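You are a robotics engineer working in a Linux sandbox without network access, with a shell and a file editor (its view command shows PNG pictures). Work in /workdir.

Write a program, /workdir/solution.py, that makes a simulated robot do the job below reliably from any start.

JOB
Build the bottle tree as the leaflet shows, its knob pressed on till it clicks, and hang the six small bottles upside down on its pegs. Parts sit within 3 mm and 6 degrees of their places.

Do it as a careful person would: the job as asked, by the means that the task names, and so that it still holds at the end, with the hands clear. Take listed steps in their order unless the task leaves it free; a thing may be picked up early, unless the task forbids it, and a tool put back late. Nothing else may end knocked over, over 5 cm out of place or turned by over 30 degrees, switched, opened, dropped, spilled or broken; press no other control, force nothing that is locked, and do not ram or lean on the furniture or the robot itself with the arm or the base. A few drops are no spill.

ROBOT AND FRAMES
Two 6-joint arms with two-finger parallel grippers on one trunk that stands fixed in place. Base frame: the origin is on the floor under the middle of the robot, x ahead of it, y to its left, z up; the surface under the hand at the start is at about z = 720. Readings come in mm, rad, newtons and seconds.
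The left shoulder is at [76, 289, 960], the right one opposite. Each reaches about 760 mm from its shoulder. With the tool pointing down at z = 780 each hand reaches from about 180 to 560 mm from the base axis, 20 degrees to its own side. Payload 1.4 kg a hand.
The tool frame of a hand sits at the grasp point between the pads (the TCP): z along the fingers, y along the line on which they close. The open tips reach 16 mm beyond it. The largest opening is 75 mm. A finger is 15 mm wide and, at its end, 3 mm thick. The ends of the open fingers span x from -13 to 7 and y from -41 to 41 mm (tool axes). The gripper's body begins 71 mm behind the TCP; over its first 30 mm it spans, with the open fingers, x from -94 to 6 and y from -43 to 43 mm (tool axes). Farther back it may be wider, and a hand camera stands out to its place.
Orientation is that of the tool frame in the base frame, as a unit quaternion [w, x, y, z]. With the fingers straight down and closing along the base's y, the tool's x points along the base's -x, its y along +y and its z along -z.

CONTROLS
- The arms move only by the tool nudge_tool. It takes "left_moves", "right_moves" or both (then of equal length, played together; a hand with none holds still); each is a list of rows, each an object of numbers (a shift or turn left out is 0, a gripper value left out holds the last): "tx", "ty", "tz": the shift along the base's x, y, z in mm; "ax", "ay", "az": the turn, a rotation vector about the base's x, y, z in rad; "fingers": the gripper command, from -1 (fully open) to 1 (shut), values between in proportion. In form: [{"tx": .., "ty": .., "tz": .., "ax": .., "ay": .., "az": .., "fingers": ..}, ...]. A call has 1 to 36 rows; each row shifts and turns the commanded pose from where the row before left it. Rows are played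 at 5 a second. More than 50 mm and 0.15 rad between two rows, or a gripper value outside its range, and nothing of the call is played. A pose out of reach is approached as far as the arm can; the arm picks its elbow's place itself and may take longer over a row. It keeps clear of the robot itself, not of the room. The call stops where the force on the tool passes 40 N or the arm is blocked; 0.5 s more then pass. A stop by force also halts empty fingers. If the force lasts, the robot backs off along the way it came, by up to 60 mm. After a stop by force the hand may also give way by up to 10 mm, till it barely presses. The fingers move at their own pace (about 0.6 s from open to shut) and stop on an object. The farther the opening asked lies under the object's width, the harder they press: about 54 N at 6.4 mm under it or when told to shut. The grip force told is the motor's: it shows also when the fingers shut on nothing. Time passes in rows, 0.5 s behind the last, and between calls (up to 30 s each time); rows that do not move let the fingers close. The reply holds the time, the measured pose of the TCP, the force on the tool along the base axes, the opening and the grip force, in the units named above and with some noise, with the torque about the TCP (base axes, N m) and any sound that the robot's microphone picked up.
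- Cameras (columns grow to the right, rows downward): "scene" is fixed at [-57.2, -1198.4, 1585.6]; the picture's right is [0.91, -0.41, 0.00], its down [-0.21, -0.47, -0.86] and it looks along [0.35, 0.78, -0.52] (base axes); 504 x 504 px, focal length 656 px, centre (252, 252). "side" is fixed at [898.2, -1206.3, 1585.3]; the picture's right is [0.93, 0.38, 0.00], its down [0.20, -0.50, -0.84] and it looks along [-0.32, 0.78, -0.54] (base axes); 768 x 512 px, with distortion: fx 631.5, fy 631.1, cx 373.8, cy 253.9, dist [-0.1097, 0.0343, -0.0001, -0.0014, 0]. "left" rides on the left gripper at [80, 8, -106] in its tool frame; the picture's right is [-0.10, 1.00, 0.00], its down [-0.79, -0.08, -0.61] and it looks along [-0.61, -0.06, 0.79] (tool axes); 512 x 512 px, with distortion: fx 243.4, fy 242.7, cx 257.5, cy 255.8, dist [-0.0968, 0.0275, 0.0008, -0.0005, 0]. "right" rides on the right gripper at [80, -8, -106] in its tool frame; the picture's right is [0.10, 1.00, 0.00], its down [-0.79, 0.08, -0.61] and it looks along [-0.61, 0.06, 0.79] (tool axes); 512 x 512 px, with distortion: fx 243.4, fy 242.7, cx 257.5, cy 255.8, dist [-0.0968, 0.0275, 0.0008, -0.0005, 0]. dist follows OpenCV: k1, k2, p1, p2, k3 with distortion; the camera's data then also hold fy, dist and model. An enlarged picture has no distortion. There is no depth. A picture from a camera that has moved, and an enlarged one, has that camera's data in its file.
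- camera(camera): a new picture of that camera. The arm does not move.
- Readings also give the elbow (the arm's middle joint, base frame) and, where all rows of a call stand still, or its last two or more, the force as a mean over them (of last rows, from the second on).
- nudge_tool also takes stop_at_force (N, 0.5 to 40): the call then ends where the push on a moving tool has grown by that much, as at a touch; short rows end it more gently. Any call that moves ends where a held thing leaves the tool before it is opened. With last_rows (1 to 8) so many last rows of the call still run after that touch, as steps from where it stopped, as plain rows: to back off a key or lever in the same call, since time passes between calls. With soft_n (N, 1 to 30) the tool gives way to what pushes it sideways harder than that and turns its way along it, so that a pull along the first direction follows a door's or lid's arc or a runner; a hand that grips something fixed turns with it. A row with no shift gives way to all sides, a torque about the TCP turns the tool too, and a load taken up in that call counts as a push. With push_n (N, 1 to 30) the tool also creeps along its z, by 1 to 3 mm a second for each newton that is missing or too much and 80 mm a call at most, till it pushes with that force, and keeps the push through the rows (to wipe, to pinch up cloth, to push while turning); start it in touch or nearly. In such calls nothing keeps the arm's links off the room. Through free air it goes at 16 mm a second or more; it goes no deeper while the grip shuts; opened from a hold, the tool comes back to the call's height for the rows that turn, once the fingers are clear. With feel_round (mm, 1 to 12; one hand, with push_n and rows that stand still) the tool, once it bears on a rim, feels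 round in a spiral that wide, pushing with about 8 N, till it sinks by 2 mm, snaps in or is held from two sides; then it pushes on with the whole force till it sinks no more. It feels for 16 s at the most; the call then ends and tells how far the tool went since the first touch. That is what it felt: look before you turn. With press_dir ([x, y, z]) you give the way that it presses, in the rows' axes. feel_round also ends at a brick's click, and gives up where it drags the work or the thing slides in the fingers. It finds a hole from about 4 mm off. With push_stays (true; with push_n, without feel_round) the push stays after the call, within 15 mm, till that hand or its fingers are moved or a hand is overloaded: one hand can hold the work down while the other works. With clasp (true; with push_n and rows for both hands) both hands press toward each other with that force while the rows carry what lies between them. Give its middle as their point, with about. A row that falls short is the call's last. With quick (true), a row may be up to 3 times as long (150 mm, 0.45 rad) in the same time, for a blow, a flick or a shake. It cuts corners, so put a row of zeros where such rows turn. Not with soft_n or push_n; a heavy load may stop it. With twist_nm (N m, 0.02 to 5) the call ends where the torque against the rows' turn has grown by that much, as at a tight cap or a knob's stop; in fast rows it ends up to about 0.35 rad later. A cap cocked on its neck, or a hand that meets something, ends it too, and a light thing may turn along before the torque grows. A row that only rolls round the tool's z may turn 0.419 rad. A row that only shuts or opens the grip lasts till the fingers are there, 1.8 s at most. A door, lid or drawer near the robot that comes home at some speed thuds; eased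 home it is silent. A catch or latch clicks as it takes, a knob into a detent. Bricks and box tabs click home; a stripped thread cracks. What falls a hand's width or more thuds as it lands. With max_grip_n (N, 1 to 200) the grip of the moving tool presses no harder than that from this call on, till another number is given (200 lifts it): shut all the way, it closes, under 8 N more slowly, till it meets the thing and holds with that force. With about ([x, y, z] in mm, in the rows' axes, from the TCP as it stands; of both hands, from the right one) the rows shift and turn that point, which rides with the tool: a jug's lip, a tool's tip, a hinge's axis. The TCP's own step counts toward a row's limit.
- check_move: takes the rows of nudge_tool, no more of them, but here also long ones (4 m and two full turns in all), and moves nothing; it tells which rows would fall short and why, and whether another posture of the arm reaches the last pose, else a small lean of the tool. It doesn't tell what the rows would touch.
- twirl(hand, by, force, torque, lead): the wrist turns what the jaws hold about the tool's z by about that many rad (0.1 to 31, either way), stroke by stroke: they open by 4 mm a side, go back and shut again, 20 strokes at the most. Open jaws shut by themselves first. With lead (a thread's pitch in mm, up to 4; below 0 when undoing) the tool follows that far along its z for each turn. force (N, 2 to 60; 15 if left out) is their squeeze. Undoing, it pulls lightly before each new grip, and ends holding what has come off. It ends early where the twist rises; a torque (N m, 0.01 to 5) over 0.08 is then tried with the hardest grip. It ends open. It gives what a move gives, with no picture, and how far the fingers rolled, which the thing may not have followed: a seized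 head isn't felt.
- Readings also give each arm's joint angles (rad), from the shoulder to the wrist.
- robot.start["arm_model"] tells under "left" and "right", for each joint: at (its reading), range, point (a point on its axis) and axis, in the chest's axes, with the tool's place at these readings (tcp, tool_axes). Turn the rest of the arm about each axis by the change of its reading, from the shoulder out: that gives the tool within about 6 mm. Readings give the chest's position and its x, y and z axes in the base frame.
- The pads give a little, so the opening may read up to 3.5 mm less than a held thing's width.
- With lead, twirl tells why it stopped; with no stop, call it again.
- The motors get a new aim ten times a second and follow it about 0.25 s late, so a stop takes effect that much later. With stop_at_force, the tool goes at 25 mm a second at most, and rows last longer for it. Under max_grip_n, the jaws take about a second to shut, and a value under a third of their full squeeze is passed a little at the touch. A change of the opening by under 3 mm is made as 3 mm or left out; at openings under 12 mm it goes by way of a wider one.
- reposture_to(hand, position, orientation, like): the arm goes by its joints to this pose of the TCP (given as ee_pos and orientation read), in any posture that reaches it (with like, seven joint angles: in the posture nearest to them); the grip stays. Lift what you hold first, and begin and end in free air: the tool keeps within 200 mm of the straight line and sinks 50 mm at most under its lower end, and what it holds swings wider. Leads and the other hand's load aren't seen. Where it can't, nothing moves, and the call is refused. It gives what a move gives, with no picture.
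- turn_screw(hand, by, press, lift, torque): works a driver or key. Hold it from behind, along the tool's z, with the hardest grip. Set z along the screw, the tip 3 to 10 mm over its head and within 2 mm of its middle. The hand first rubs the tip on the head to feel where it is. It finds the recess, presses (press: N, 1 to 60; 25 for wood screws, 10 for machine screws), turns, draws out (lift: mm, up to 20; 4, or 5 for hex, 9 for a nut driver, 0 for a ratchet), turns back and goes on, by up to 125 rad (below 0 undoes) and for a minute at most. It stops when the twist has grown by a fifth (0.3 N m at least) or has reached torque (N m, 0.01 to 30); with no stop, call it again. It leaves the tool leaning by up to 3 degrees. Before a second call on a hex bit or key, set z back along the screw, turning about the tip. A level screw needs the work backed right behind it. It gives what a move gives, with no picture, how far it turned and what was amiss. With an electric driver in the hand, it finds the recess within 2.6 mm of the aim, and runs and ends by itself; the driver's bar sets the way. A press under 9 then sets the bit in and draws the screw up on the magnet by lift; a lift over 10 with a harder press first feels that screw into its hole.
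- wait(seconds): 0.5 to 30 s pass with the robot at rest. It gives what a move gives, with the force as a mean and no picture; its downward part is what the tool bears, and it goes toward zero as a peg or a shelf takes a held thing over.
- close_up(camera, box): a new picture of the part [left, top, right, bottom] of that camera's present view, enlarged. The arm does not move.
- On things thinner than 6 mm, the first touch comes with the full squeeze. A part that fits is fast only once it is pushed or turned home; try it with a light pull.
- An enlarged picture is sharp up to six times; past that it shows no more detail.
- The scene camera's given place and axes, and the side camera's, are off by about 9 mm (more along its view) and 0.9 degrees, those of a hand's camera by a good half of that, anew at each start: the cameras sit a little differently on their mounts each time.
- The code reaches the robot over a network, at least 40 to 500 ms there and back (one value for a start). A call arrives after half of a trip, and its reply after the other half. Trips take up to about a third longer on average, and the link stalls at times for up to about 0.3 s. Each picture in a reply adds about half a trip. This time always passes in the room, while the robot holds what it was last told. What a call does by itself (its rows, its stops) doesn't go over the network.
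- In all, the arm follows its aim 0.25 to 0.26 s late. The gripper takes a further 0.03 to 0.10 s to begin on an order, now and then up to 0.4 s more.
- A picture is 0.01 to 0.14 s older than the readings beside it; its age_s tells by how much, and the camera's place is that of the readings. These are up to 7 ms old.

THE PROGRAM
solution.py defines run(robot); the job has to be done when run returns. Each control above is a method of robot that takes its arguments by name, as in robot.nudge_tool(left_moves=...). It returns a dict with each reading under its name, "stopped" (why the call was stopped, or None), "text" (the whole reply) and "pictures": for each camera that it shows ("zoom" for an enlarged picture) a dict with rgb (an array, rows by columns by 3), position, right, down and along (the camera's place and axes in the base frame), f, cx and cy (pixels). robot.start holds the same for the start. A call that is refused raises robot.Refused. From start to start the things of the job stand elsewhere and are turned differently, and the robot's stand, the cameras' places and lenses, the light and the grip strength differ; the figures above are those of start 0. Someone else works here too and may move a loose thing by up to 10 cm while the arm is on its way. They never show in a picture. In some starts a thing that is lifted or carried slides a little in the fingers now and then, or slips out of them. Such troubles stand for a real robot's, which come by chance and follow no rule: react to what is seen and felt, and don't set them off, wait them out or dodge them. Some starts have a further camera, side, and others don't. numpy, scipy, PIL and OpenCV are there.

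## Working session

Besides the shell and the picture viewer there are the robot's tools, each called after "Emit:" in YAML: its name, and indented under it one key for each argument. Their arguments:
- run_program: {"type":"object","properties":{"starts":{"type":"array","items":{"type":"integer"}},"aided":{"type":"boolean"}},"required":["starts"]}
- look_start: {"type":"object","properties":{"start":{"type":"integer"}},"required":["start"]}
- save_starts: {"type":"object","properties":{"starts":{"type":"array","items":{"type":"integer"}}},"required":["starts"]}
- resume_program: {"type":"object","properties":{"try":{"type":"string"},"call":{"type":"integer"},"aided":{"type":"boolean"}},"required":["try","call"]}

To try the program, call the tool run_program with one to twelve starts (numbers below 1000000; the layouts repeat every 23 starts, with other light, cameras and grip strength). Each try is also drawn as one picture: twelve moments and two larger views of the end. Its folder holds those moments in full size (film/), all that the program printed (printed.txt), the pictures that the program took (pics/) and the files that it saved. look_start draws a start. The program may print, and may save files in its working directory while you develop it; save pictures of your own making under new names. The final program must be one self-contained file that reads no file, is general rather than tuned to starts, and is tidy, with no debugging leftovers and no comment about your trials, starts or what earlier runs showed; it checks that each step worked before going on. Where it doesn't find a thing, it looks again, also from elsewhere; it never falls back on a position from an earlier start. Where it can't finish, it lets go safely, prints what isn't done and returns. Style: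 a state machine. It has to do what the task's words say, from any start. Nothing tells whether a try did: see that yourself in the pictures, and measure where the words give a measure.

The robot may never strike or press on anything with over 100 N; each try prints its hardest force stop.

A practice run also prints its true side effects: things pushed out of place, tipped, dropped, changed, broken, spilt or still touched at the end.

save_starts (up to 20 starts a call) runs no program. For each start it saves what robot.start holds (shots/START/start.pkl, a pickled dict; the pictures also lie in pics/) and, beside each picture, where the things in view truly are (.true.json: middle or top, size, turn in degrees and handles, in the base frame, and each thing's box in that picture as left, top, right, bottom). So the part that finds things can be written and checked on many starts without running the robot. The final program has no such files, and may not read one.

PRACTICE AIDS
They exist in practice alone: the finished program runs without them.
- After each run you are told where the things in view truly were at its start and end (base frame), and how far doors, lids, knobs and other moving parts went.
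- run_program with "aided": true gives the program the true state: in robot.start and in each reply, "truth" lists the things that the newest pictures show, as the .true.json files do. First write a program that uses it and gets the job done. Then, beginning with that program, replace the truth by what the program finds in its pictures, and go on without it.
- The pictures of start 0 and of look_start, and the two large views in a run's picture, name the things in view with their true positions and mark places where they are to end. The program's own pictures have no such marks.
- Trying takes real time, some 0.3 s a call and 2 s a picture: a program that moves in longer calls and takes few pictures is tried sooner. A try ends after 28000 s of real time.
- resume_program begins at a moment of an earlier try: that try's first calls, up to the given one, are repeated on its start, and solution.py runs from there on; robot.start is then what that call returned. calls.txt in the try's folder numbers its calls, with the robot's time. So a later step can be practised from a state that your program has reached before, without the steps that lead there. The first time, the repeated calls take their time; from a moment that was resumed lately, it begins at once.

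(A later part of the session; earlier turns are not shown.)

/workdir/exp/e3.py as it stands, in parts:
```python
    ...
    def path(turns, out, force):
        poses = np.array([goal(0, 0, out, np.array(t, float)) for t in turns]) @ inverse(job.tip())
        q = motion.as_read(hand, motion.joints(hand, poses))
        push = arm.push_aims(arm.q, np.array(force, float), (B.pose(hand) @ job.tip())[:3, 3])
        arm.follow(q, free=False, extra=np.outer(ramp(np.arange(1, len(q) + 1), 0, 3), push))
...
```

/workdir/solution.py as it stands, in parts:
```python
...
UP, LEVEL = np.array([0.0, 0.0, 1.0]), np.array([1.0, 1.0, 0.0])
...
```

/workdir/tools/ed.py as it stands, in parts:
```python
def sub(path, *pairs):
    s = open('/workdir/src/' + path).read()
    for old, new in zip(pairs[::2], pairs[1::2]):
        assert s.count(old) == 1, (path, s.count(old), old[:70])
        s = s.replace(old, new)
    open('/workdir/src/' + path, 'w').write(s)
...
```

View /workdir/tmp/v1.png

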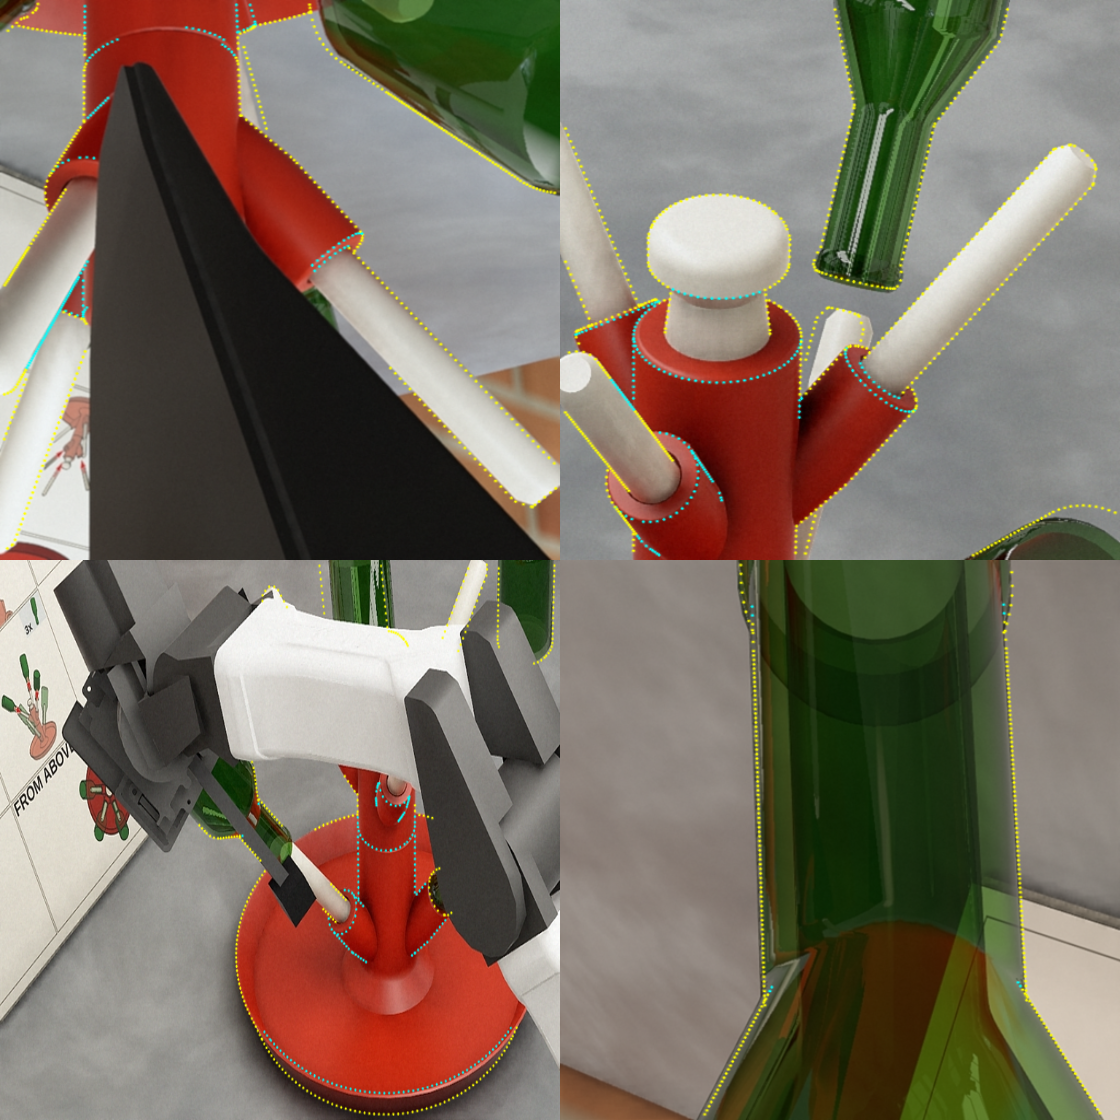

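```bash
cd /workdir && ls && wc -l solution.py src/*.py && grep -n "look_at_entry" src/*.py && grep -n "def close_up" -A32 src/5_eyes.py
```

```text
dev
exp
pics
runs
shots
solution.py
src
start0
tmp
tools
  2656 solution.py
   169 src/1_geometry.py
   267 src/2_shapes.py
   167 src/3_belief.py
   298 src/4_vision.py
   338 src/5_eyes.py
   242 src/6_arms.py
   565 src/7_planner.py
   598 src/8_job.py
   291 src/debug.py
  5591 total
src/8_job.py:199:    def look_at_entry(self, all_round=False):
src/8_job.py:222:        self.look_at_entry(all_round)
src/8_job.py:415:        fits = self.eyes.fits(self.target(), self.look_at_entry(all_round=True))
src/8_job.py:436:                self.look_at_entry()
61:    def close_up(self, name, points, margin):
62-        """An enlarged picture of the points and so many mm around them; None if they are not in view."""
63-        wide = self.wide[name]
64-        seen = carry(inverse(self.belief.pose(self.cameras[name])), np.atleast_2d(points))
65-        seen = seen[wide.shows(seen)]
66-        if not len(seen):
67-            return None
68-        pixels = wide.pixels(seen)
69-        half = np.ptp(pixels, axis=0).max() / 2 + margin * wide.focal[0] / norm(seen).min()
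70-        half = np.clip(half, wide.size[1] / 12, wide.size[1] / 2 - 2)
71-        middle = np.clip((pixels.min(0) + pixels.max(0)) / 2, half + 1, wide.size - half - 1)
72-        box = [int(edge) for edge in np.r_[middle - half, middle + half]]
73-        return self.view_of(name, self.robot.close_up(camera=name, box=box)['pictures']['zoom'])
74-
75-    def blockers(self, view, without=None):
76-        """The shapes of all things and of the arms, with their poses in the camera's frame."""
77-        belief = self.belief
78-        found = [(body.shape, belief.pose(body)) for body in belief.things() if body is not without]
79-        for hand, tool in belief.tools.items():
80-            half = view.postures[hand].opening / 2
81-            found += [(FINGERS[side], tool @ shift(y=side * half)) for side in (-1, 1)] + [(PALM, tool)]
82-            camera = PALM_BALLS[PALM_BALLS[:, 0] > (200 if hand == view.camera else 0)]
83-            found.append((Balls(arm_balls(hand, belief.joints[hand], camera)), HERE))
84-        back = inverse(belief.pose(self.cameras[view.camera]))
85-        return [(shape, back @ T) for shape, T in found]
86-
87-    def sight(self, view, body):
88-        """The view, where it should show a thing, and what may hide that."""
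89-        self.belief.visit(view.postures)
90-        return view, self.belief.relation(self.cameras[view.camera], body)[0], self.blockers(view, body)
91-
92-    def match_body(self, view, body, extra=0):
93-        _, T, blockers = self.sight(view, body)
```

```bash
cd /workdir && grep -n "def look_at_entry" -A40 src/8_job.py
```

```text
199:    def look_at_entry(self, all_round=False):
200-        """Takes in close-ups of the place where the part meets its seat."""
201-        hand = self.pick.hand
202-        points = carry(self.seat_at(self.fitting.seat.kind.depth), np.outer((-30, 45), UP))
203-        cameras = [OTHER[hand], *self.eyes.fixed] * all_round + [hand]
204-        views = [view for camera in cameras if (view := self.eyes.close_up(camera, points, 25))]
205-        self.eyes.settle(self.part, views)
206-        for view in views:
207-            self.eyes.observe(view, self.landmarks() + [self.part])
208-        return views
209-
210-    def jostled(self, by=0.0):
211-        """The tree stands loose and its tier has play, so both give way to what is set on them."""
212-        self.belief.loosen(self.foot, table_doubt(FOOT, self.foot.local, 1.2 + 0.7 * by, 0.015 + by / 200))
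213-        if self.tier.parent is self.foot:
214-            across, _, tilt, turn = KINDS[TIER].play
215-            middle = min(self.seats[0].frame @ KINDS[TIER].spins, key=lambda T: np.abs(T - self.tier.local).sum())
216-            self.belief.rattle(self.tier, middle, [across, across, 2 * across, tilt, tilt, turn])
217-
218-    def watch(self, all_round=False):
219-        """The miss after the part has touched the tree; a wide one is looked at from all sides."""
220-        self.jostled(norm(self.miss()[:2]))
221-        self.belief.loosen(self.part, grip_doubt(self.part, 0.3, 0.008))
222-        self.look_at_entry(all_round)
223-        if norm(self.miss()[:2]) > IN_LINE and not all_round:
224-            return self.watch(all_round=True)
225-        return self.miss()
226-
227-    def is_on_seat(self, least):
228-        """Whether the part in the hand has gone so far onto its seat."""
229-        return (self.fitting and self.part.parent == self.fitting.hand and norm(self.miss()[:2]) < BESIDE
230-                and -10 < self.miss()[2] < self.fitting.seat.kind.depth - least)
231-
232-    def would_stay(self):
233-        """Such a part is never pulled back, since that could take the tree along."""
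234-        return self.fitting and self.is_on_seat(self.fitting.seat.kind.stays)
235-
236-    def clicked(self):
237-        return self.pick and self.part is self.knob and 'snap' in self.arms.heard
238-
239-    def undone(self):
```

```bash
cd /workdir && export OMP_NUM_THREADS=1 OPENBLAS_NUM_THREADS=1 && python - <<'E'
import sys; sys.path.insert(0,'tools')
from ed import *
sub('8_job.py', "np.outer((-30, 45), UP))", "np.outer(np.linspace(-30, 45, 6), UP))")
E
python tools/build.py && python -m pyflakes solution.py 2>/dev/null; awk 'length>120' solution.py | wc -l; sed -n 1,330p src/8_job.py
```

```text
2656 lines
0
# ------------------------------------------------------------------------------------------ job

FIRST_LOOKOUTS = [(270, 190, 1060, -30, 78, 0), (330, 250, 1030, -45, 45, -30), (350, 350, 1050, 10, 68, 0)]
MORE_LOOKOUTS = [(430, 200, 1090, -10, 58, 0), (420, 450, 1050, 25, 60, 0), (300, 420, 1030, 45, 80, 0)]
ANY_TURN, NO_TURN = np.arange(-180, 181, 15) * DEG, np.zeros(1)
ENTRY_GAP, ENTRY_DEPTH = 7.0, 6.5
HOME, NEARLY_HOME, IN_LINE, BESIDE = 1.0, 2.2, 6.0, 11.0
PATIENCE, MOST_TURNS, MOST_GATHERED = 10, 8, 4
TROUBLES = (Setback, ValueError, IndexError)  # The last two come from a fit or plan that has nothing to work on.


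class Job:
    """The state machine. Each state is a method that returns the next one.

    At first: begin, survey. At last: inspect. In between, choose leads to each of these and back:
      to get a part:            fetch, hand_over, and if need be gather, turn, make_room, put_down;
      to set it on the tree:    approach, enter, feed, press, release, check, and if need be regrip.
    A setback in any state leads to recover, and too many of them at one part lead to give_up.
    """

    def __init__(self, robot):
        self.arms = Arms(robot)
        self.belief = self.arms.belief
        self.eyes = Eyes(robot, self.arms)
        self.foot, self.holder, self.tier = [self.new_body(shape) for shape in (FOOT, HOLDER, TIER)]
        self.bottles = [self.new_body(BOTTLE) for _ in range(6)]
        self.knob = self.new_body(KNOB)
        self.pegs = [self.new_body(PEG) for _ in HOLES]
        self.planner = Planner(self.belief, self.foot)
        self.motion = Motion(self.arms, self.planner)
        self.steps = {'the upper tier': [Seat(KINDS[TIER], self.foot, shift(z=COLUMN_TOP - 0.5) @ spin(2, 60 * DEG))],
                      'the knob': [Seat(KINDS[KNOB], self.tier, shift(z=TIER_TOP))]}
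        for name, shape, depth in (('pegs', PEG, SOCKET_DEPTH), ('bottles', BOTTLE, 0)):
            for level, owner, sockets in (('lower', self.foot, FOOT_SOCKETS), ('upper', self.tier, TIER_SOCKETS)):
                self.steps[f'the {level} {name}'] = [Seat(KINDS[shape], owner, socket @ shift(z=-depth))
                                                     for socket in sockets]
        self.sought = [self.foot, self.holder, self.tier, *self.bottles, self.knob]
        self.views, self.ways_out, self.setbacks = [], {}, []
        self.turns = self.gathered = 0
        self.pick = self.fitting = self.barred = None
        self.unchecked = False

    def new_body(self, shape):
        return self.belief.add(shape, HERE, np.eye(6))

    def run(self):
        state = self.begin
        while state:
            state = self.step(state)

    def step(self, state):
        try:
            return state()
        except TROUBLES as trouble:
            self.setbacks += [str(trouble)] * getattr(trouble, 'weight', 2)
            return self.recover if len(self.setbacks) < PATIENCE else self.give_up

    # What the states share.

    @property
    def part(self):
        return self.pick.part

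    @property
    def seats(self):
        return [seat for step in self.steps.values() for seat in step]

    def lineage(self, body):
        return self.lineage(body.parent) + [body] if isinstance(body, Body) else []

    def doubt(self, *bodies):
        """These things, and what they stand on, have to be looked for."""
        doubted = {*self.sought, *(link for body in bodies for link in self.lineage(body))}
        self.sought = [body for body in self.belief.bodies if body in doubted]

    def expect(self, hand, *bodies):
        """Makes sure that things are in their places: by a hand's camera, or else by all of them."""
        fits, views = self.eyes.look(hand, *bodies), []
        for body in bodies:
            if body not in fits or fits[body].quality < GOOD_FIT or fits[body].surprise > 25:
                views, trouble = views or self.eyes.all_round(), f'the {body.shape.name} is not where it was'
                if not self.is_there(body, views, lenient=self.setbacks.count(trouble) > 1):
                    self.doubt(body)
                    raise Setback(trouble)

    def is_there(self, body, views, lenient=False):
        """A part that no camera can see is taken to be there if what it sits on is."""
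        seen = self.eyes.confirm(body, views, lenient)
        return self.is_there(body.parent, views) if seen is None and isinstance(body.parent, Body) else seen

    def take(self, pick):
        """Goes to a part and closes the fingers on it."""
        hand, part, motion, belief = pick.hand, pick.part, self.motion, self.belief

        def tool_at(back):
            return belief.pose(part) @ pick.grasp @ shift(z=-np.asarray(back, float))

        def expect_within(distance):
            before = tool_at(0)
            self.expect(hand, part)
            if norm((tool_at(0) - before)[:3, 3]) > distance:
                raise Setback(f'the {part.shape.name} has moved')

        motion.travel(hand, motion.joints(hand, tool_at(BACK_OFF)), pick.hold.opening)
        expect_within(20)
        self.ways_out[hand] = tool_at(BACK_OFF), pick.hold.opening
        short = 17 * (pick.hold.tight or joints_for(hand, tool_at(0))[1] < 0.15)
        motion.sweep(hand, tool_at([55, 25, short]), CAREFUL)
        fits = self.eyes.look_closely(hand, part, part.shape.solids[0, 6] + 10, self.lineage(part))
        if part in fits and (fits[part].quality < FAIR_FIT or fits[part].surprise > 45):
            expect_within(6)
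        motion.trim(hand, tool_at(short), HERE, np.array([0.5, 1, 0.5, 30, 15, 30]), 1.5)
        if short:
            motion.slide(hand, tool_at(0), SLOW, free=False)
        if norm((tool_at(0) - belief.pose(hand))[:3, 3]) > (12 if short else 9):
            raise Setback(f'the fingers do not get round the {part.shape.name}')
        self.arms[hand].set_fingers(0)
        if abs(self.arms[hand].opening - pick.hold.width + 1) > 4:
            self.doubt(part)
            raise Setback(f'the fingers missed the {part.shape.name}')

    def seize(self, pick):
        """The part now moves with the hand, whose pads have centred the round stem that they hold."""
        belief, hand, part = self.belief, pick.hand, pick.part
        self.pick = pick
        belief.attach(part, hand)
        self.arms[hand].load = KINDS[part.shape].mass
        to_part = adjoint(inverse(part.local))
        belief.loosen(part, to_part @ spread(0.7, 2, 0.7, 0.04, 0.015, 0.04) @ to_part.T)
        stem = min(carry_solids(part.local, part.shape.solids),
                   key=lambda solid: abs(2 * solid[6] - pick.hold.width) + 0.2 * norm(solid[:3]))
        level = unit(stem[3:6] * (1, 0, 1))
        levelled = pose_of_step(np.r_[0, 0, 0, np.cross(stem[3:6], level)])
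        T = shift(y=-carry(levelled, stem[:3])[1]) @ levelled @ part.local
        rows = np.array([[0, 1 / 0.4, 0, 0, 0, 0], [0, 0, 0, *np.cross(level, (0, 1, 0)) / 0.01]]) @ adjoint(T)
        belief.fuse(hand, part, T, rows.T @ rows)

    def leave(self, hand):
        """Takes a hand out of a narrow place by its way out, which may begin with opening."""
        goal, opening = self.ways_out[hand]
        if opening:
            self.arms[hand].load = 0.0
            self.arms[hand].relax()
            self.arms[hand].set_fingers(opening)
        del self.ways_out[hand]
        self.motion.slide(hand, goal, CAREFUL, free=False)

    def let_go(self, hand, opening):
        self.ways_out[hand] = self.belief.pose(hand) @ shift(z=-BACK_OFF), opening
        self.leave(hand)

    def move_tree(self, angle, aside):
        """Turns and shifts the tree on the table, by its tier; tells whether a free hand could."""
        belief, motion = self.belief, self.motion
        if not (plan := self.planner.turning(self.tier, angle, aside)):
            return False
        pick, motions = plan
        hand, planned = pick.hand, belief.pose(self.foot)[:3, 3]
        motion.park(OTHER[hand])
        self.take(pick)
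        before, since = belief.pose(hand), shift(*belief.pose(self.foot)[:3, 3] - planned)
        try:
            motion.sweep(hand, shift(z=-2) @ since @ motions @ inverse(since) @ before, (18.0, 0.1), free=False)
            self.arms[hand].relax()
        finally:
            moved = belief.pose(hand) @ inverse(before)
            middle = carry(moved @ belief.pose(self.tier), TIER_TOP * UP)
            self.foot.local = shift(*middle[:2], TABLE) @ spin(2, yaw_of(self.foot.local) + yaw_of(moved))
            belief.loosen(self.foot, table_doubt(FOOT, self.foot.local, 3, 0.06))
            self.ways_out[hand] = belief.pose(hand) @ shift(z=-BACK_OFF), pick.hold.opening
        self.leave(hand)
        self.expect(hand, self.foot)
        return True

    def seat_at(self, out):
        """Where the tip of the part belongs when it is so far out of its seat."""
        return self.belief.pose(self.fitting.seat.owner) @ self.fitting.frame @ shift(z=out)

    def tip(self):
        return self.part.local @ self.fitting.seat.kind.tip

    def tool_at(self, out):
        return self.seat_at(out) @ inverse(self.tip())

    def miss(self):
        """The step from the seat to the tip of the part."""
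        return step_of_pose(inverse(self.seat_at(0)) @ self.belief.pose(self.part.parent) @ self.tip())

    def landmarks(self):
        return [body for body in self.belief.riders(self.foot) if not is_hung(body)]

    def target(self):
        """What the part goes onto: for a bottle that is a peg, else the owner of its seat."""
        if self.part.shape is not BOTTLE:
            return self.fitting.seat.owner
        bottom = self.seat_at(-SOCKET_DEPTH)
        return min(self.belief.things(PEG), key=lambda peg: norm((self.belief.pose(peg) - bottom)[:3, 3]))

    def look_at_entry(self, all_round=False):
        """Takes in close-ups of the place where the part meets its seat."""
        hand = self.pick.hand
        points = carry(self.seat_at(self.fitting.seat.kind.depth), np.outer(np.linspace(-30, 45, 6), UP))
        cameras = [OTHER[hand], *self.eyes.fixed] * all_round + [hand]
        views = [view for camera in cameras if (view := self.eyes.close_up(camera, points, 25))]
        self.eyes.settle(self.part, views)
        for view in views:
            self.eyes.observe(view, self.landmarks() + [self.part])
        return views

    def jostled(self, by=0.0):
        """The tree stands loose and its tier has play, so both give way to what is set on them."""
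        self.belief.loosen(self.foot, table_doubt(FOOT, self.foot.local, 1.2 + 0.7 * by, 0.015 + by / 200))
        if self.tier.parent is self.foot:
            across, _, tilt, turn = KINDS[TIER].play
            middle = min(self.seats[0].frame @ KINDS[TIER].spins, key=lambda T: np.abs(T - self.tier.local).sum())
            self.belief.rattle(self.tier, middle, [across, across, 2 * across, tilt, tilt, turn])

    def watch(self, all_round=False):
        """The miss after the part has touched the tree; a wide one is looked at from all sides."""
        self.jostled(norm(self.miss()[:2]))
        self.belief.loosen(self.part, grip_doubt(self.part, 0.3, 0.008))
        self.look_at_entry(all_round)
        if norm(self.miss()[:2]) > IN_LINE and not all_round:
            return self.watch(all_round=True)
        return self.miss()

    def is_on_seat(self, least):
        """Whether the part in the hand has gone so far onto its seat."""
        return (self.fitting and self.part.parent == self.fitting.hand and norm(self.miss()[:2]) < BESIDE
                and -10 < self.miss()[2] < self.fitting.seat.kind.depth - least)

    def would_stay(self):
        """Such a part is never pulled back, since that could take the tree along."""
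        return self.fitting and self.is_on_seat(self.fitting.seat.kind.stays)

    def clicked(self):
        return self.pick and self.part is self.knob and 'snap' in self.arms.heard

    def undone(self):
        return [name for name, step in self.steps.items() if not all(seat.part for seat in step)]

    # The states that find things.

    def begin(self):
        """Gathers pictures from high over the table."""
        for lookout in FIRST_LOOKOUTS:
            for hand, arm in self.arms.items():
                if arm.aim_known:
                    self.views.append(self.eyes.picture(hand))
                    arm.follow(paced(hand, [arm.q, stance(hand, *lookout)], BRISK))
                else:
                    arm.jump_to(stance(hand, *lookout))
        for view in self.views[:2]:
            self.eyes.match_fingers(view)
        return self.survey

    def survey(self):
        """Seeks what is missing, from one place after another."""
        eyes, views = self.eyes, self.views
        self.views = []
        for lookout in (None, *MORE_LOOKOUTS, *FIRST_LOOKOUTS):
            hands = [hand for hand in SIDE if lookout is None or self.go_to_lookout(hand, lookout)]
            views = [eyes.picture(camera) for camera in eyes.fixed] + [
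                view for view in views if view.camera in SIDE] + [eyes.picture(hand) for hand in hands]
            self.sought = [body for body in self.sought if not self.locate(body, views)]
            if not self.sought:
                break
        for body in self.sought:
            self.lose(body)
        self.sought = []
        eyes.drop_blind(views)
        return self.choose

    def go_to_lookout(self, hand, lookout):
        q = stance(hand, *lookout)
        if self.belief.held(hand) or not self.planner.allows(hand, tool_pose(hand, q), OPEN, TRAVEL_MARGIN):
            return False
        self.motion.travel(hand, q)
        return True

    def locate(self, body, views):
        """Whether the views show a thing, where it was or else anywhere."""
        if (body.known and self.is_there(body, views)) or body.parent in SIDE:
            body.misses = 0
            return True
        nests = [(self.holder, hole) for hole in HOLES if body.shape is PEG and self.holder.known]
        if not self.eyes.find(body, views, nests, may_lie=self.pick and body.shape in KINDS):
            return False
        self.unseat(body)
        if body is self.holder and not self.belief.things(PEG):
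            for peg, hole in zip(self.pegs, HOLES):
                self.belief.put(peg, body, hole, NEST_DOUBT)
        return True

    def unseat(self, body):
        for seat in self.seats:
            if seat.part is body:
                seat.part = None

    def lose(self, body):
        self.unseat(body)
        body.known, body.parent = False, None

    # The states that do the work.

    def choose(self):
        """Decides what comes next, in the order of the leaflet."""
        belief, planner = self.belief, self.planner
        in_hand = self.pick and self.part.parent in SIDE
        if self.eyes.fixed and not in_hand:
            self.eyes.look(self.eyes.fixed[0])
        self.doubt(*(body for body in belief.things() if body.misses > 1 and body.parent not in SIDE))
        if self.sought:
            return self.survey
        if self.unchecked and self.fitting.seat.part:
            return self.check
        self.unchecked = False
        if not self.undone():
            return self.inspect
        seats = [seat for seat in self.steps[self.undone()[0]] if not seat.part]
        shape, tree = seats[0].kind.shape, belief.riders(self.foot)
        parts = [body for body in belief.things(shape) if body not in tree]
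        if in_hand and self.part not in parts:
            return self.put_down
        if not parts or not self.foot.known:
            self.doubt(*(body for body in belief.bodies if body.shape and not body.known))
            raise Setback(f'the {(shape if self.foot.known else FOOT).name} is not to be seen', weight=5)
        if in_hand:
            picks = [(0, replace(self.pick, grasp=inverse(self.part.local)))]
        elif shape is TIER and self.gathered < MOST_GATHERED and planner.outlying():
```

```bash
cd /workdir && sed -n 330,600p src/8_job.py
```

```text
        elif shape is TIER and self.gathered < MOST_GATHERED and planner.outlying():
            return self.gather
        elif not (picks := planner.picks(planner.order(parts))):
            self.barred = parts[0]
            return self.make_room
        may_turn = self.tier in tree and self.turns < MOST_TURNS
        self.pick, self.fitting = planner.route(picks, seats, ANY_TURN if may_turn else NO_TURN)
        if self.fitting and self.fitting.turn and (in_hand or not planner.touches_tray(self.part)):
            return self.turn
        if not in_hand:
            return self.fetch
        if not self.fitting:
            return self.put_down
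        return self.approach if self.fitting.hand == self.pick.hand else self.hand_over

    def gather(self):
        """Before the tree grows in the way, brings in a bottle at the edge of reach, or one that bars it."""
        self.gathered += 1
        picks = self.planner.picks([[bottle] for bottle in self.planner.outlying()])
        if not picks:
            return self.choose
        self.pick = picks[0][1]
        return self.fetch

    def turn(self):
        """Turns the tree to bring a seat within reach, and draws a far tree nearer."""
        self.turns += 1
        if self.part.parent in SIDE:
            self.motion.park(self.part.parent)
        if self.move_tree(self.fitting.turn, self.planner.leeway((-1, 0, 0), self.foot.local[0, 3] - HANDY_COLUMN)):
            return self.choose
        if self.part.parent in SIDE:
            return self.put_down
        raise Setback('there is no way to turn the tree')

    def make_room(self):
        """Moves the tree away from a part that has fallen where neither hand can take it."""
        away = self.planner.spot(self.foot) - self.planner.spot(self.barred)
        self.doubt(self.barred)
        if self.tier.parent is self.foot and norm(away) < 2 * TREE_RADIUS:
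            self.move_tree((20 if norm(away) > TRAY else 60) * DEG, self.planner.leeway(unit(away), 45, self.barred))
        raise Setback(f'neither hand can take the {self.barred.shape.name}', weight=2)

    def fetch(self):
        """Takes the part and lifts it. A pick that fails is ranked lower the next time."""
        hand = self.pick.hand
        self.motion.park(OTHER[hand])
        self.planner.failed.append((hand, self.part, self.pick.hold))
        self.take(self.pick)
        self.planner.failed.clear()
        self.seize(self.pick)
        self.ways_out[hand] = self.pick.hold.lifted(self.belief.pose(hand)), None
        self.leave(hand)
        return self.choose

    def hand_over(self):
        """A part changes hands if it cannot be set in as it was taken, as a bottle held by its neck."""
        hand, seat = self.fitting.hand, self.fitting.seat
        holds = sorted(seat.kind.fitting, key=lambda hold: hold.cost + self.planner.fitting(
            hand, hold, hold.grasp, self.part, [seat], NO_TURN)[0])
        return self.choose if self.pass_on(holds) else self.put_down

    def pass_on(self, holds):
        """Gives the part to the other hand, in the first of the holds that there is room for."""
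        giver, opening = self.pick.hand, self.pick.hold.opening
        for q, pick in filter(None, (self.planner.meeting(self.pick, hold) for hold in holds)):
            self.motion.park(pick.hand)
            self.motion.travel(giver, q)
            self.take(pick)
            self.seize(pick)
            del self.ways_out[pick.hand]
            self.let_go(giver, opening)
            return True
        return False

    def approach(self):
        """Brings the part before its seat, and looks at the two from all sides."""
        hand, kind, motion = self.pick.hand, self.fitting.seat.kind, self.motion
        motion.park(OTHER[hand])
        motion.travel(hand, motion.joints(hand, self.tool_at(kind.depth + STAND_OFF)))
        self.expect(hand, self.fitting.seat.owner, self.part)
        if norm(self.miss()[:2]) > 25:
            raise Setback(f'the tree or the {kind.shape.name} has moved')
        self.ways_out[hand] = self.tool_at(kind.depth + STAND_OFF), None
        motion.slide(hand, self.tool_at(kind.depth + 12), SLOW)
        fits = self.eyes.fits(self.target(), self.look_at_entry(all_round=True))
        if fits and max(fit.quality for _, fit, _ in fits) < FAIR_FIT:
            self.belief.loosen(self.foot, table_doubt(FOOT, self.foot.local, 5, 0.2))
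            self.doubt(self.target())
            raise Setback(f'the {self.target().shape.name} is not where it was')
        self.arms.heard = ''
        return self.enter

    def enter(self):
        """Aims the part and pecks at the seat till it finds its way in; a drift that repeats is allowed for."""
        hand, kind, motion = self.pick.hand, self.fitting.seat.kind, self.motion
        weights = np.array([1, 1, 0.3, 35, 35, 25 if kind.shape.period else 5])

        def move_tip(out, aside=(0, 0)):
            tool, goal = self.belief.pose(hand), self.seat_at(out) @ shift(*aside)
            motion.slide(hand, shift(*(goal - tool @ self.tip())[:3, 3]) @ tool, SLOW, free=False)

        drifts = [np.zeros(2)]
        for peck in range(5):
            for _ in range(2):
                motion.trim(hand, self.seat_at(kind.depth + ENTRY_GAP), self.tip(), weights, 0.9)
                self.look_at_entry()
                if norm(self.miss()[:2]) < 1.2:
                    break
            aside = -np.median(drifts, 0).clip(-IN_LINE, IN_LINE) * (peck > 1)
            move_tip(kind.depth - ENTRY_DEPTH, aside)
            miss = self.watch()
            if miss[2] < kind.depth - 2.5 and norm(miss[:2]) < IN_LINE:
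                return self.feed
            drifts.append(miss[:2] - aside)
            move_tip(kind.depth + 12)
            self.watch(all_round=True)
        raise Setback(f'the {kind.shape.name} does not go onto its seat')

    def feed(self):
        """Moves the part along its seat in growing strides, for as long as it goes freely."""
        goal, stride = self.fitting.seat.kind.depth - ENTRY_DEPTH, 5
        while goal > 0 and (miss := self.miss())[2] < goal + 1.8 and norm(miss[:2]) < 4:
            goal = max(miss[2] - stride, -1)
            self.motion.slide(self.pick.hand, self.tool_at(goal), SLOW if stride < 20 else CAREFUL, free=False)
            stride = min(2 * stride, 30)
        return self.press

    def press(self):
        """Presses the part home, harder each time that it does not give.

        Twisting eases a tight fit, and a force steeper than the seat keeps the tree from sliding.
        """
        hand, kind = self.pick.hand, self.fitting.seat.kind
        forces, out, gain = list(kind.forces), self.miss()[2], 0.0
        while forces:
            rows = np.arange(1, 21 if out > NEARLY_HOME and kind.twist else 11)
            twists = spin(2, kind.twist * (out > HOME) * np.sin(rows * np.pi / 5))
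            tips = self.seat_at((out - rows / len(rows) * np.clip(gain, 1, max(5, kind.depth / 5))).clip(-1))
            roomy = self.planner.allows(hand, tips @ twists @ inverse(self.tip()), self.pick.hold.width, LEAST_MARGIN)
            twists[~roomy] = HERE
            self.motion.press(hand, tips @ twists @ inverse(self.tip()), self.tip(),
                              -forces[0] * unit(tips[0, :3, 2] + 0.7 * UP))
            if self.clicked():
                return self.release
            miss = self.watch()
            out, gain = miss[2], out - miss[2]
            if norm(miss[:2]) > (IN_LINE if out > kind.depth else BESIDE):
                break
            if self.part is not self.knob and gain < 3 and out < (HOME if gain > 0.5 else NEARLY_HOME):
                return self.release
            if gain < 3:
                del forces[0]
        if self.would_stay():
            return self.release
        raise Setback(f'the {kind.shape.name} does not go home')

    def release(self):
        """Leaves the part on its seat and draws the hand back."""
        seat, part = self.fitting.seat, self.part
        across, along, tilt, turn = seat.kind.play
        local = self.fitting.sitting(0 if part.shape is BOTTLE else max(self.miss()[2], 0))
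        self.pick.grasp = inverse(part.local)
        self.jostled()
        to_part = adjoint(seat.kind.tip)
        self.belief.put(part, seat.owner, local, to_part @ spread(across, across, along, tilt, tilt, turn) @ to_part.T)
        seat.part, self.unchecked = part, True
        self.let_go(self.pick.hand, self.pick.hold.opening)
        return self.check

    def check(self):
        """Sees that the part sits home by itself."""
        hand, part = self.pick.hand, self.part
        self.expect(hand, part)
        if part is self.knob and not self.clicked():
            return self.regrip
        if part.shape in (TIER, PEG):
            for camera in (OTHER[hand], hand):
                self.eyes.look_closely(camera, part, 35, self.landmarks())
            if self.miss()[2] > NEARLY_HOME:
                return self.regrip
        self.setbacks, self.turns, self.unchecked = [], 0, False
        return self.choose

    def regrip(self):
        """Takes hold of a part that is not quite home, to press it again."""
        self.setbacks += [f'the {self.part.shape.name} stands proud of its seat'] * 2
        if len(self.setbacks) >= PATIENCE:
            self.unseat(self.part)
            return self.give_up
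        self.take(self.pick)
        self.unseat(self.part)
        self.seize(self.pick)
        self.ways_out[self.pick.hand] = self.tool_at(self.fitting.seat.kind.depth + STAND_OFF), None
        return self.press

    def put_down(self):
        """Leaves the part on the table, where either hand can take it anew."""
        self.setbacks.append(f'the {self.part.shape.name} cannot be brought to its place')
        self.set_down()
        self.expect(self.pick.hand, self.part)
        return self.choose if len(self.setbacks) < PATIENCE else self.give_up

    def set_down(self):
        """Lowers the part onto a free spot, from a hold in which it can rest there."""
        part, motion, kind = self.part, self.motion, KINDS[self.part.shape]
        if self.pick.hold in kind.fitting and self.pick.hold not in kind.resting:
            self.pass_on(kind.resting)
        spots = (self.planner.free_spot(self.pick, rest) for rest in (*kind.rests, *shift(z=12) @ part.shape.falls))
        hand, place = self.pick.hand, next((spot for spot in spots if spot is not None), None)
        if place is None:
            raise Setback(f'there is no room to put the {part.shape.name} down')
        motion.park(OTHER[hand])
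        motion.travel(hand, motion.joints(hand, shift(z=LIFT) @ place @ inverse(part.local)))
        self.eyes.look(hand, part)
        self.ways_out[hand] = self.belief.pose(hand), None
        motion.slide(hand, shift(z=-2) @ place @ inverse(part.local), SLOW, free=False)
        self.belief.put(part, None, place, table_doubt(part.shape, place, 4, 0.05))
        self.let_go(hand, self.pick.hold.opening)

    # The states that end a setback, or the job.

    def recover(self):
        """Sees what the hands still hold, and gets them into the open."""
        for arm in self.arms.values():
            if not arm.aim_known:
                arm.jump_to(arm.q)
        if self.pick and self.part.parent in SIDE:
            slipped = self.arms[self.pick.hand].opening < 0.45 * self.pick.hold.width
            if self.is_on_seat(0) and (slipped or self.clicked()):
                return self.release
            if self.would_stay():
                return self.press
            if slipped:
                self.arms[self.pick.hand].load = 0.0
                self.lose(self.part)
                self.doubt(self.part, *(body for body in self.belief.things() if body.parent is None))
        for hand in list(self.ways_out):
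            self.leave(hand)
        return self.choose

    def inspect(self):
        """A last look from all sides, with the hands clear."""
        for hand in SIDE:
            self.motion.park(hand)
        views, parts = self.eyes.all_round(), (self.foot, self.tier, self.knob, *self.bottles)
        self.doubt(*(part for part in parts if not self.is_there(part, views, lenient=bool(self.setbacks))))
        if self.sought:
            raise Setback('a part is no longer on the tree', weight=3)
        print('The bottle tree is built and the six bottles hang on it.')

    def give_up(self):
        """Lets go where nothing can fall, and tells what is missing."""
        print(f'Not done: {", ".join(self.undone()) or "the last check"}; {self.setbacks[-1]}.')
        for _ in range(3):
            try:
                if self.recover() in (self.release, self.press):
                    self.release()
                if self.pick and self.part.parent in SIDE:
                    self.set_down()
                for hand in SIDE:
                    self.motion.park(hand)
                return
            except TROUBLES as trouble:
                print(f'While letting go: {trouble}.')


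def run(robot):
    Job(robot).run()
```

```bash
cd /workdir && cp -r src tmp/src_029 && cp solution.py tmp/solution_029.py && md5sum solution.py
```

```text
93279c6c9e1b9ff860cbf5c0ce4ad225  solution.py
```

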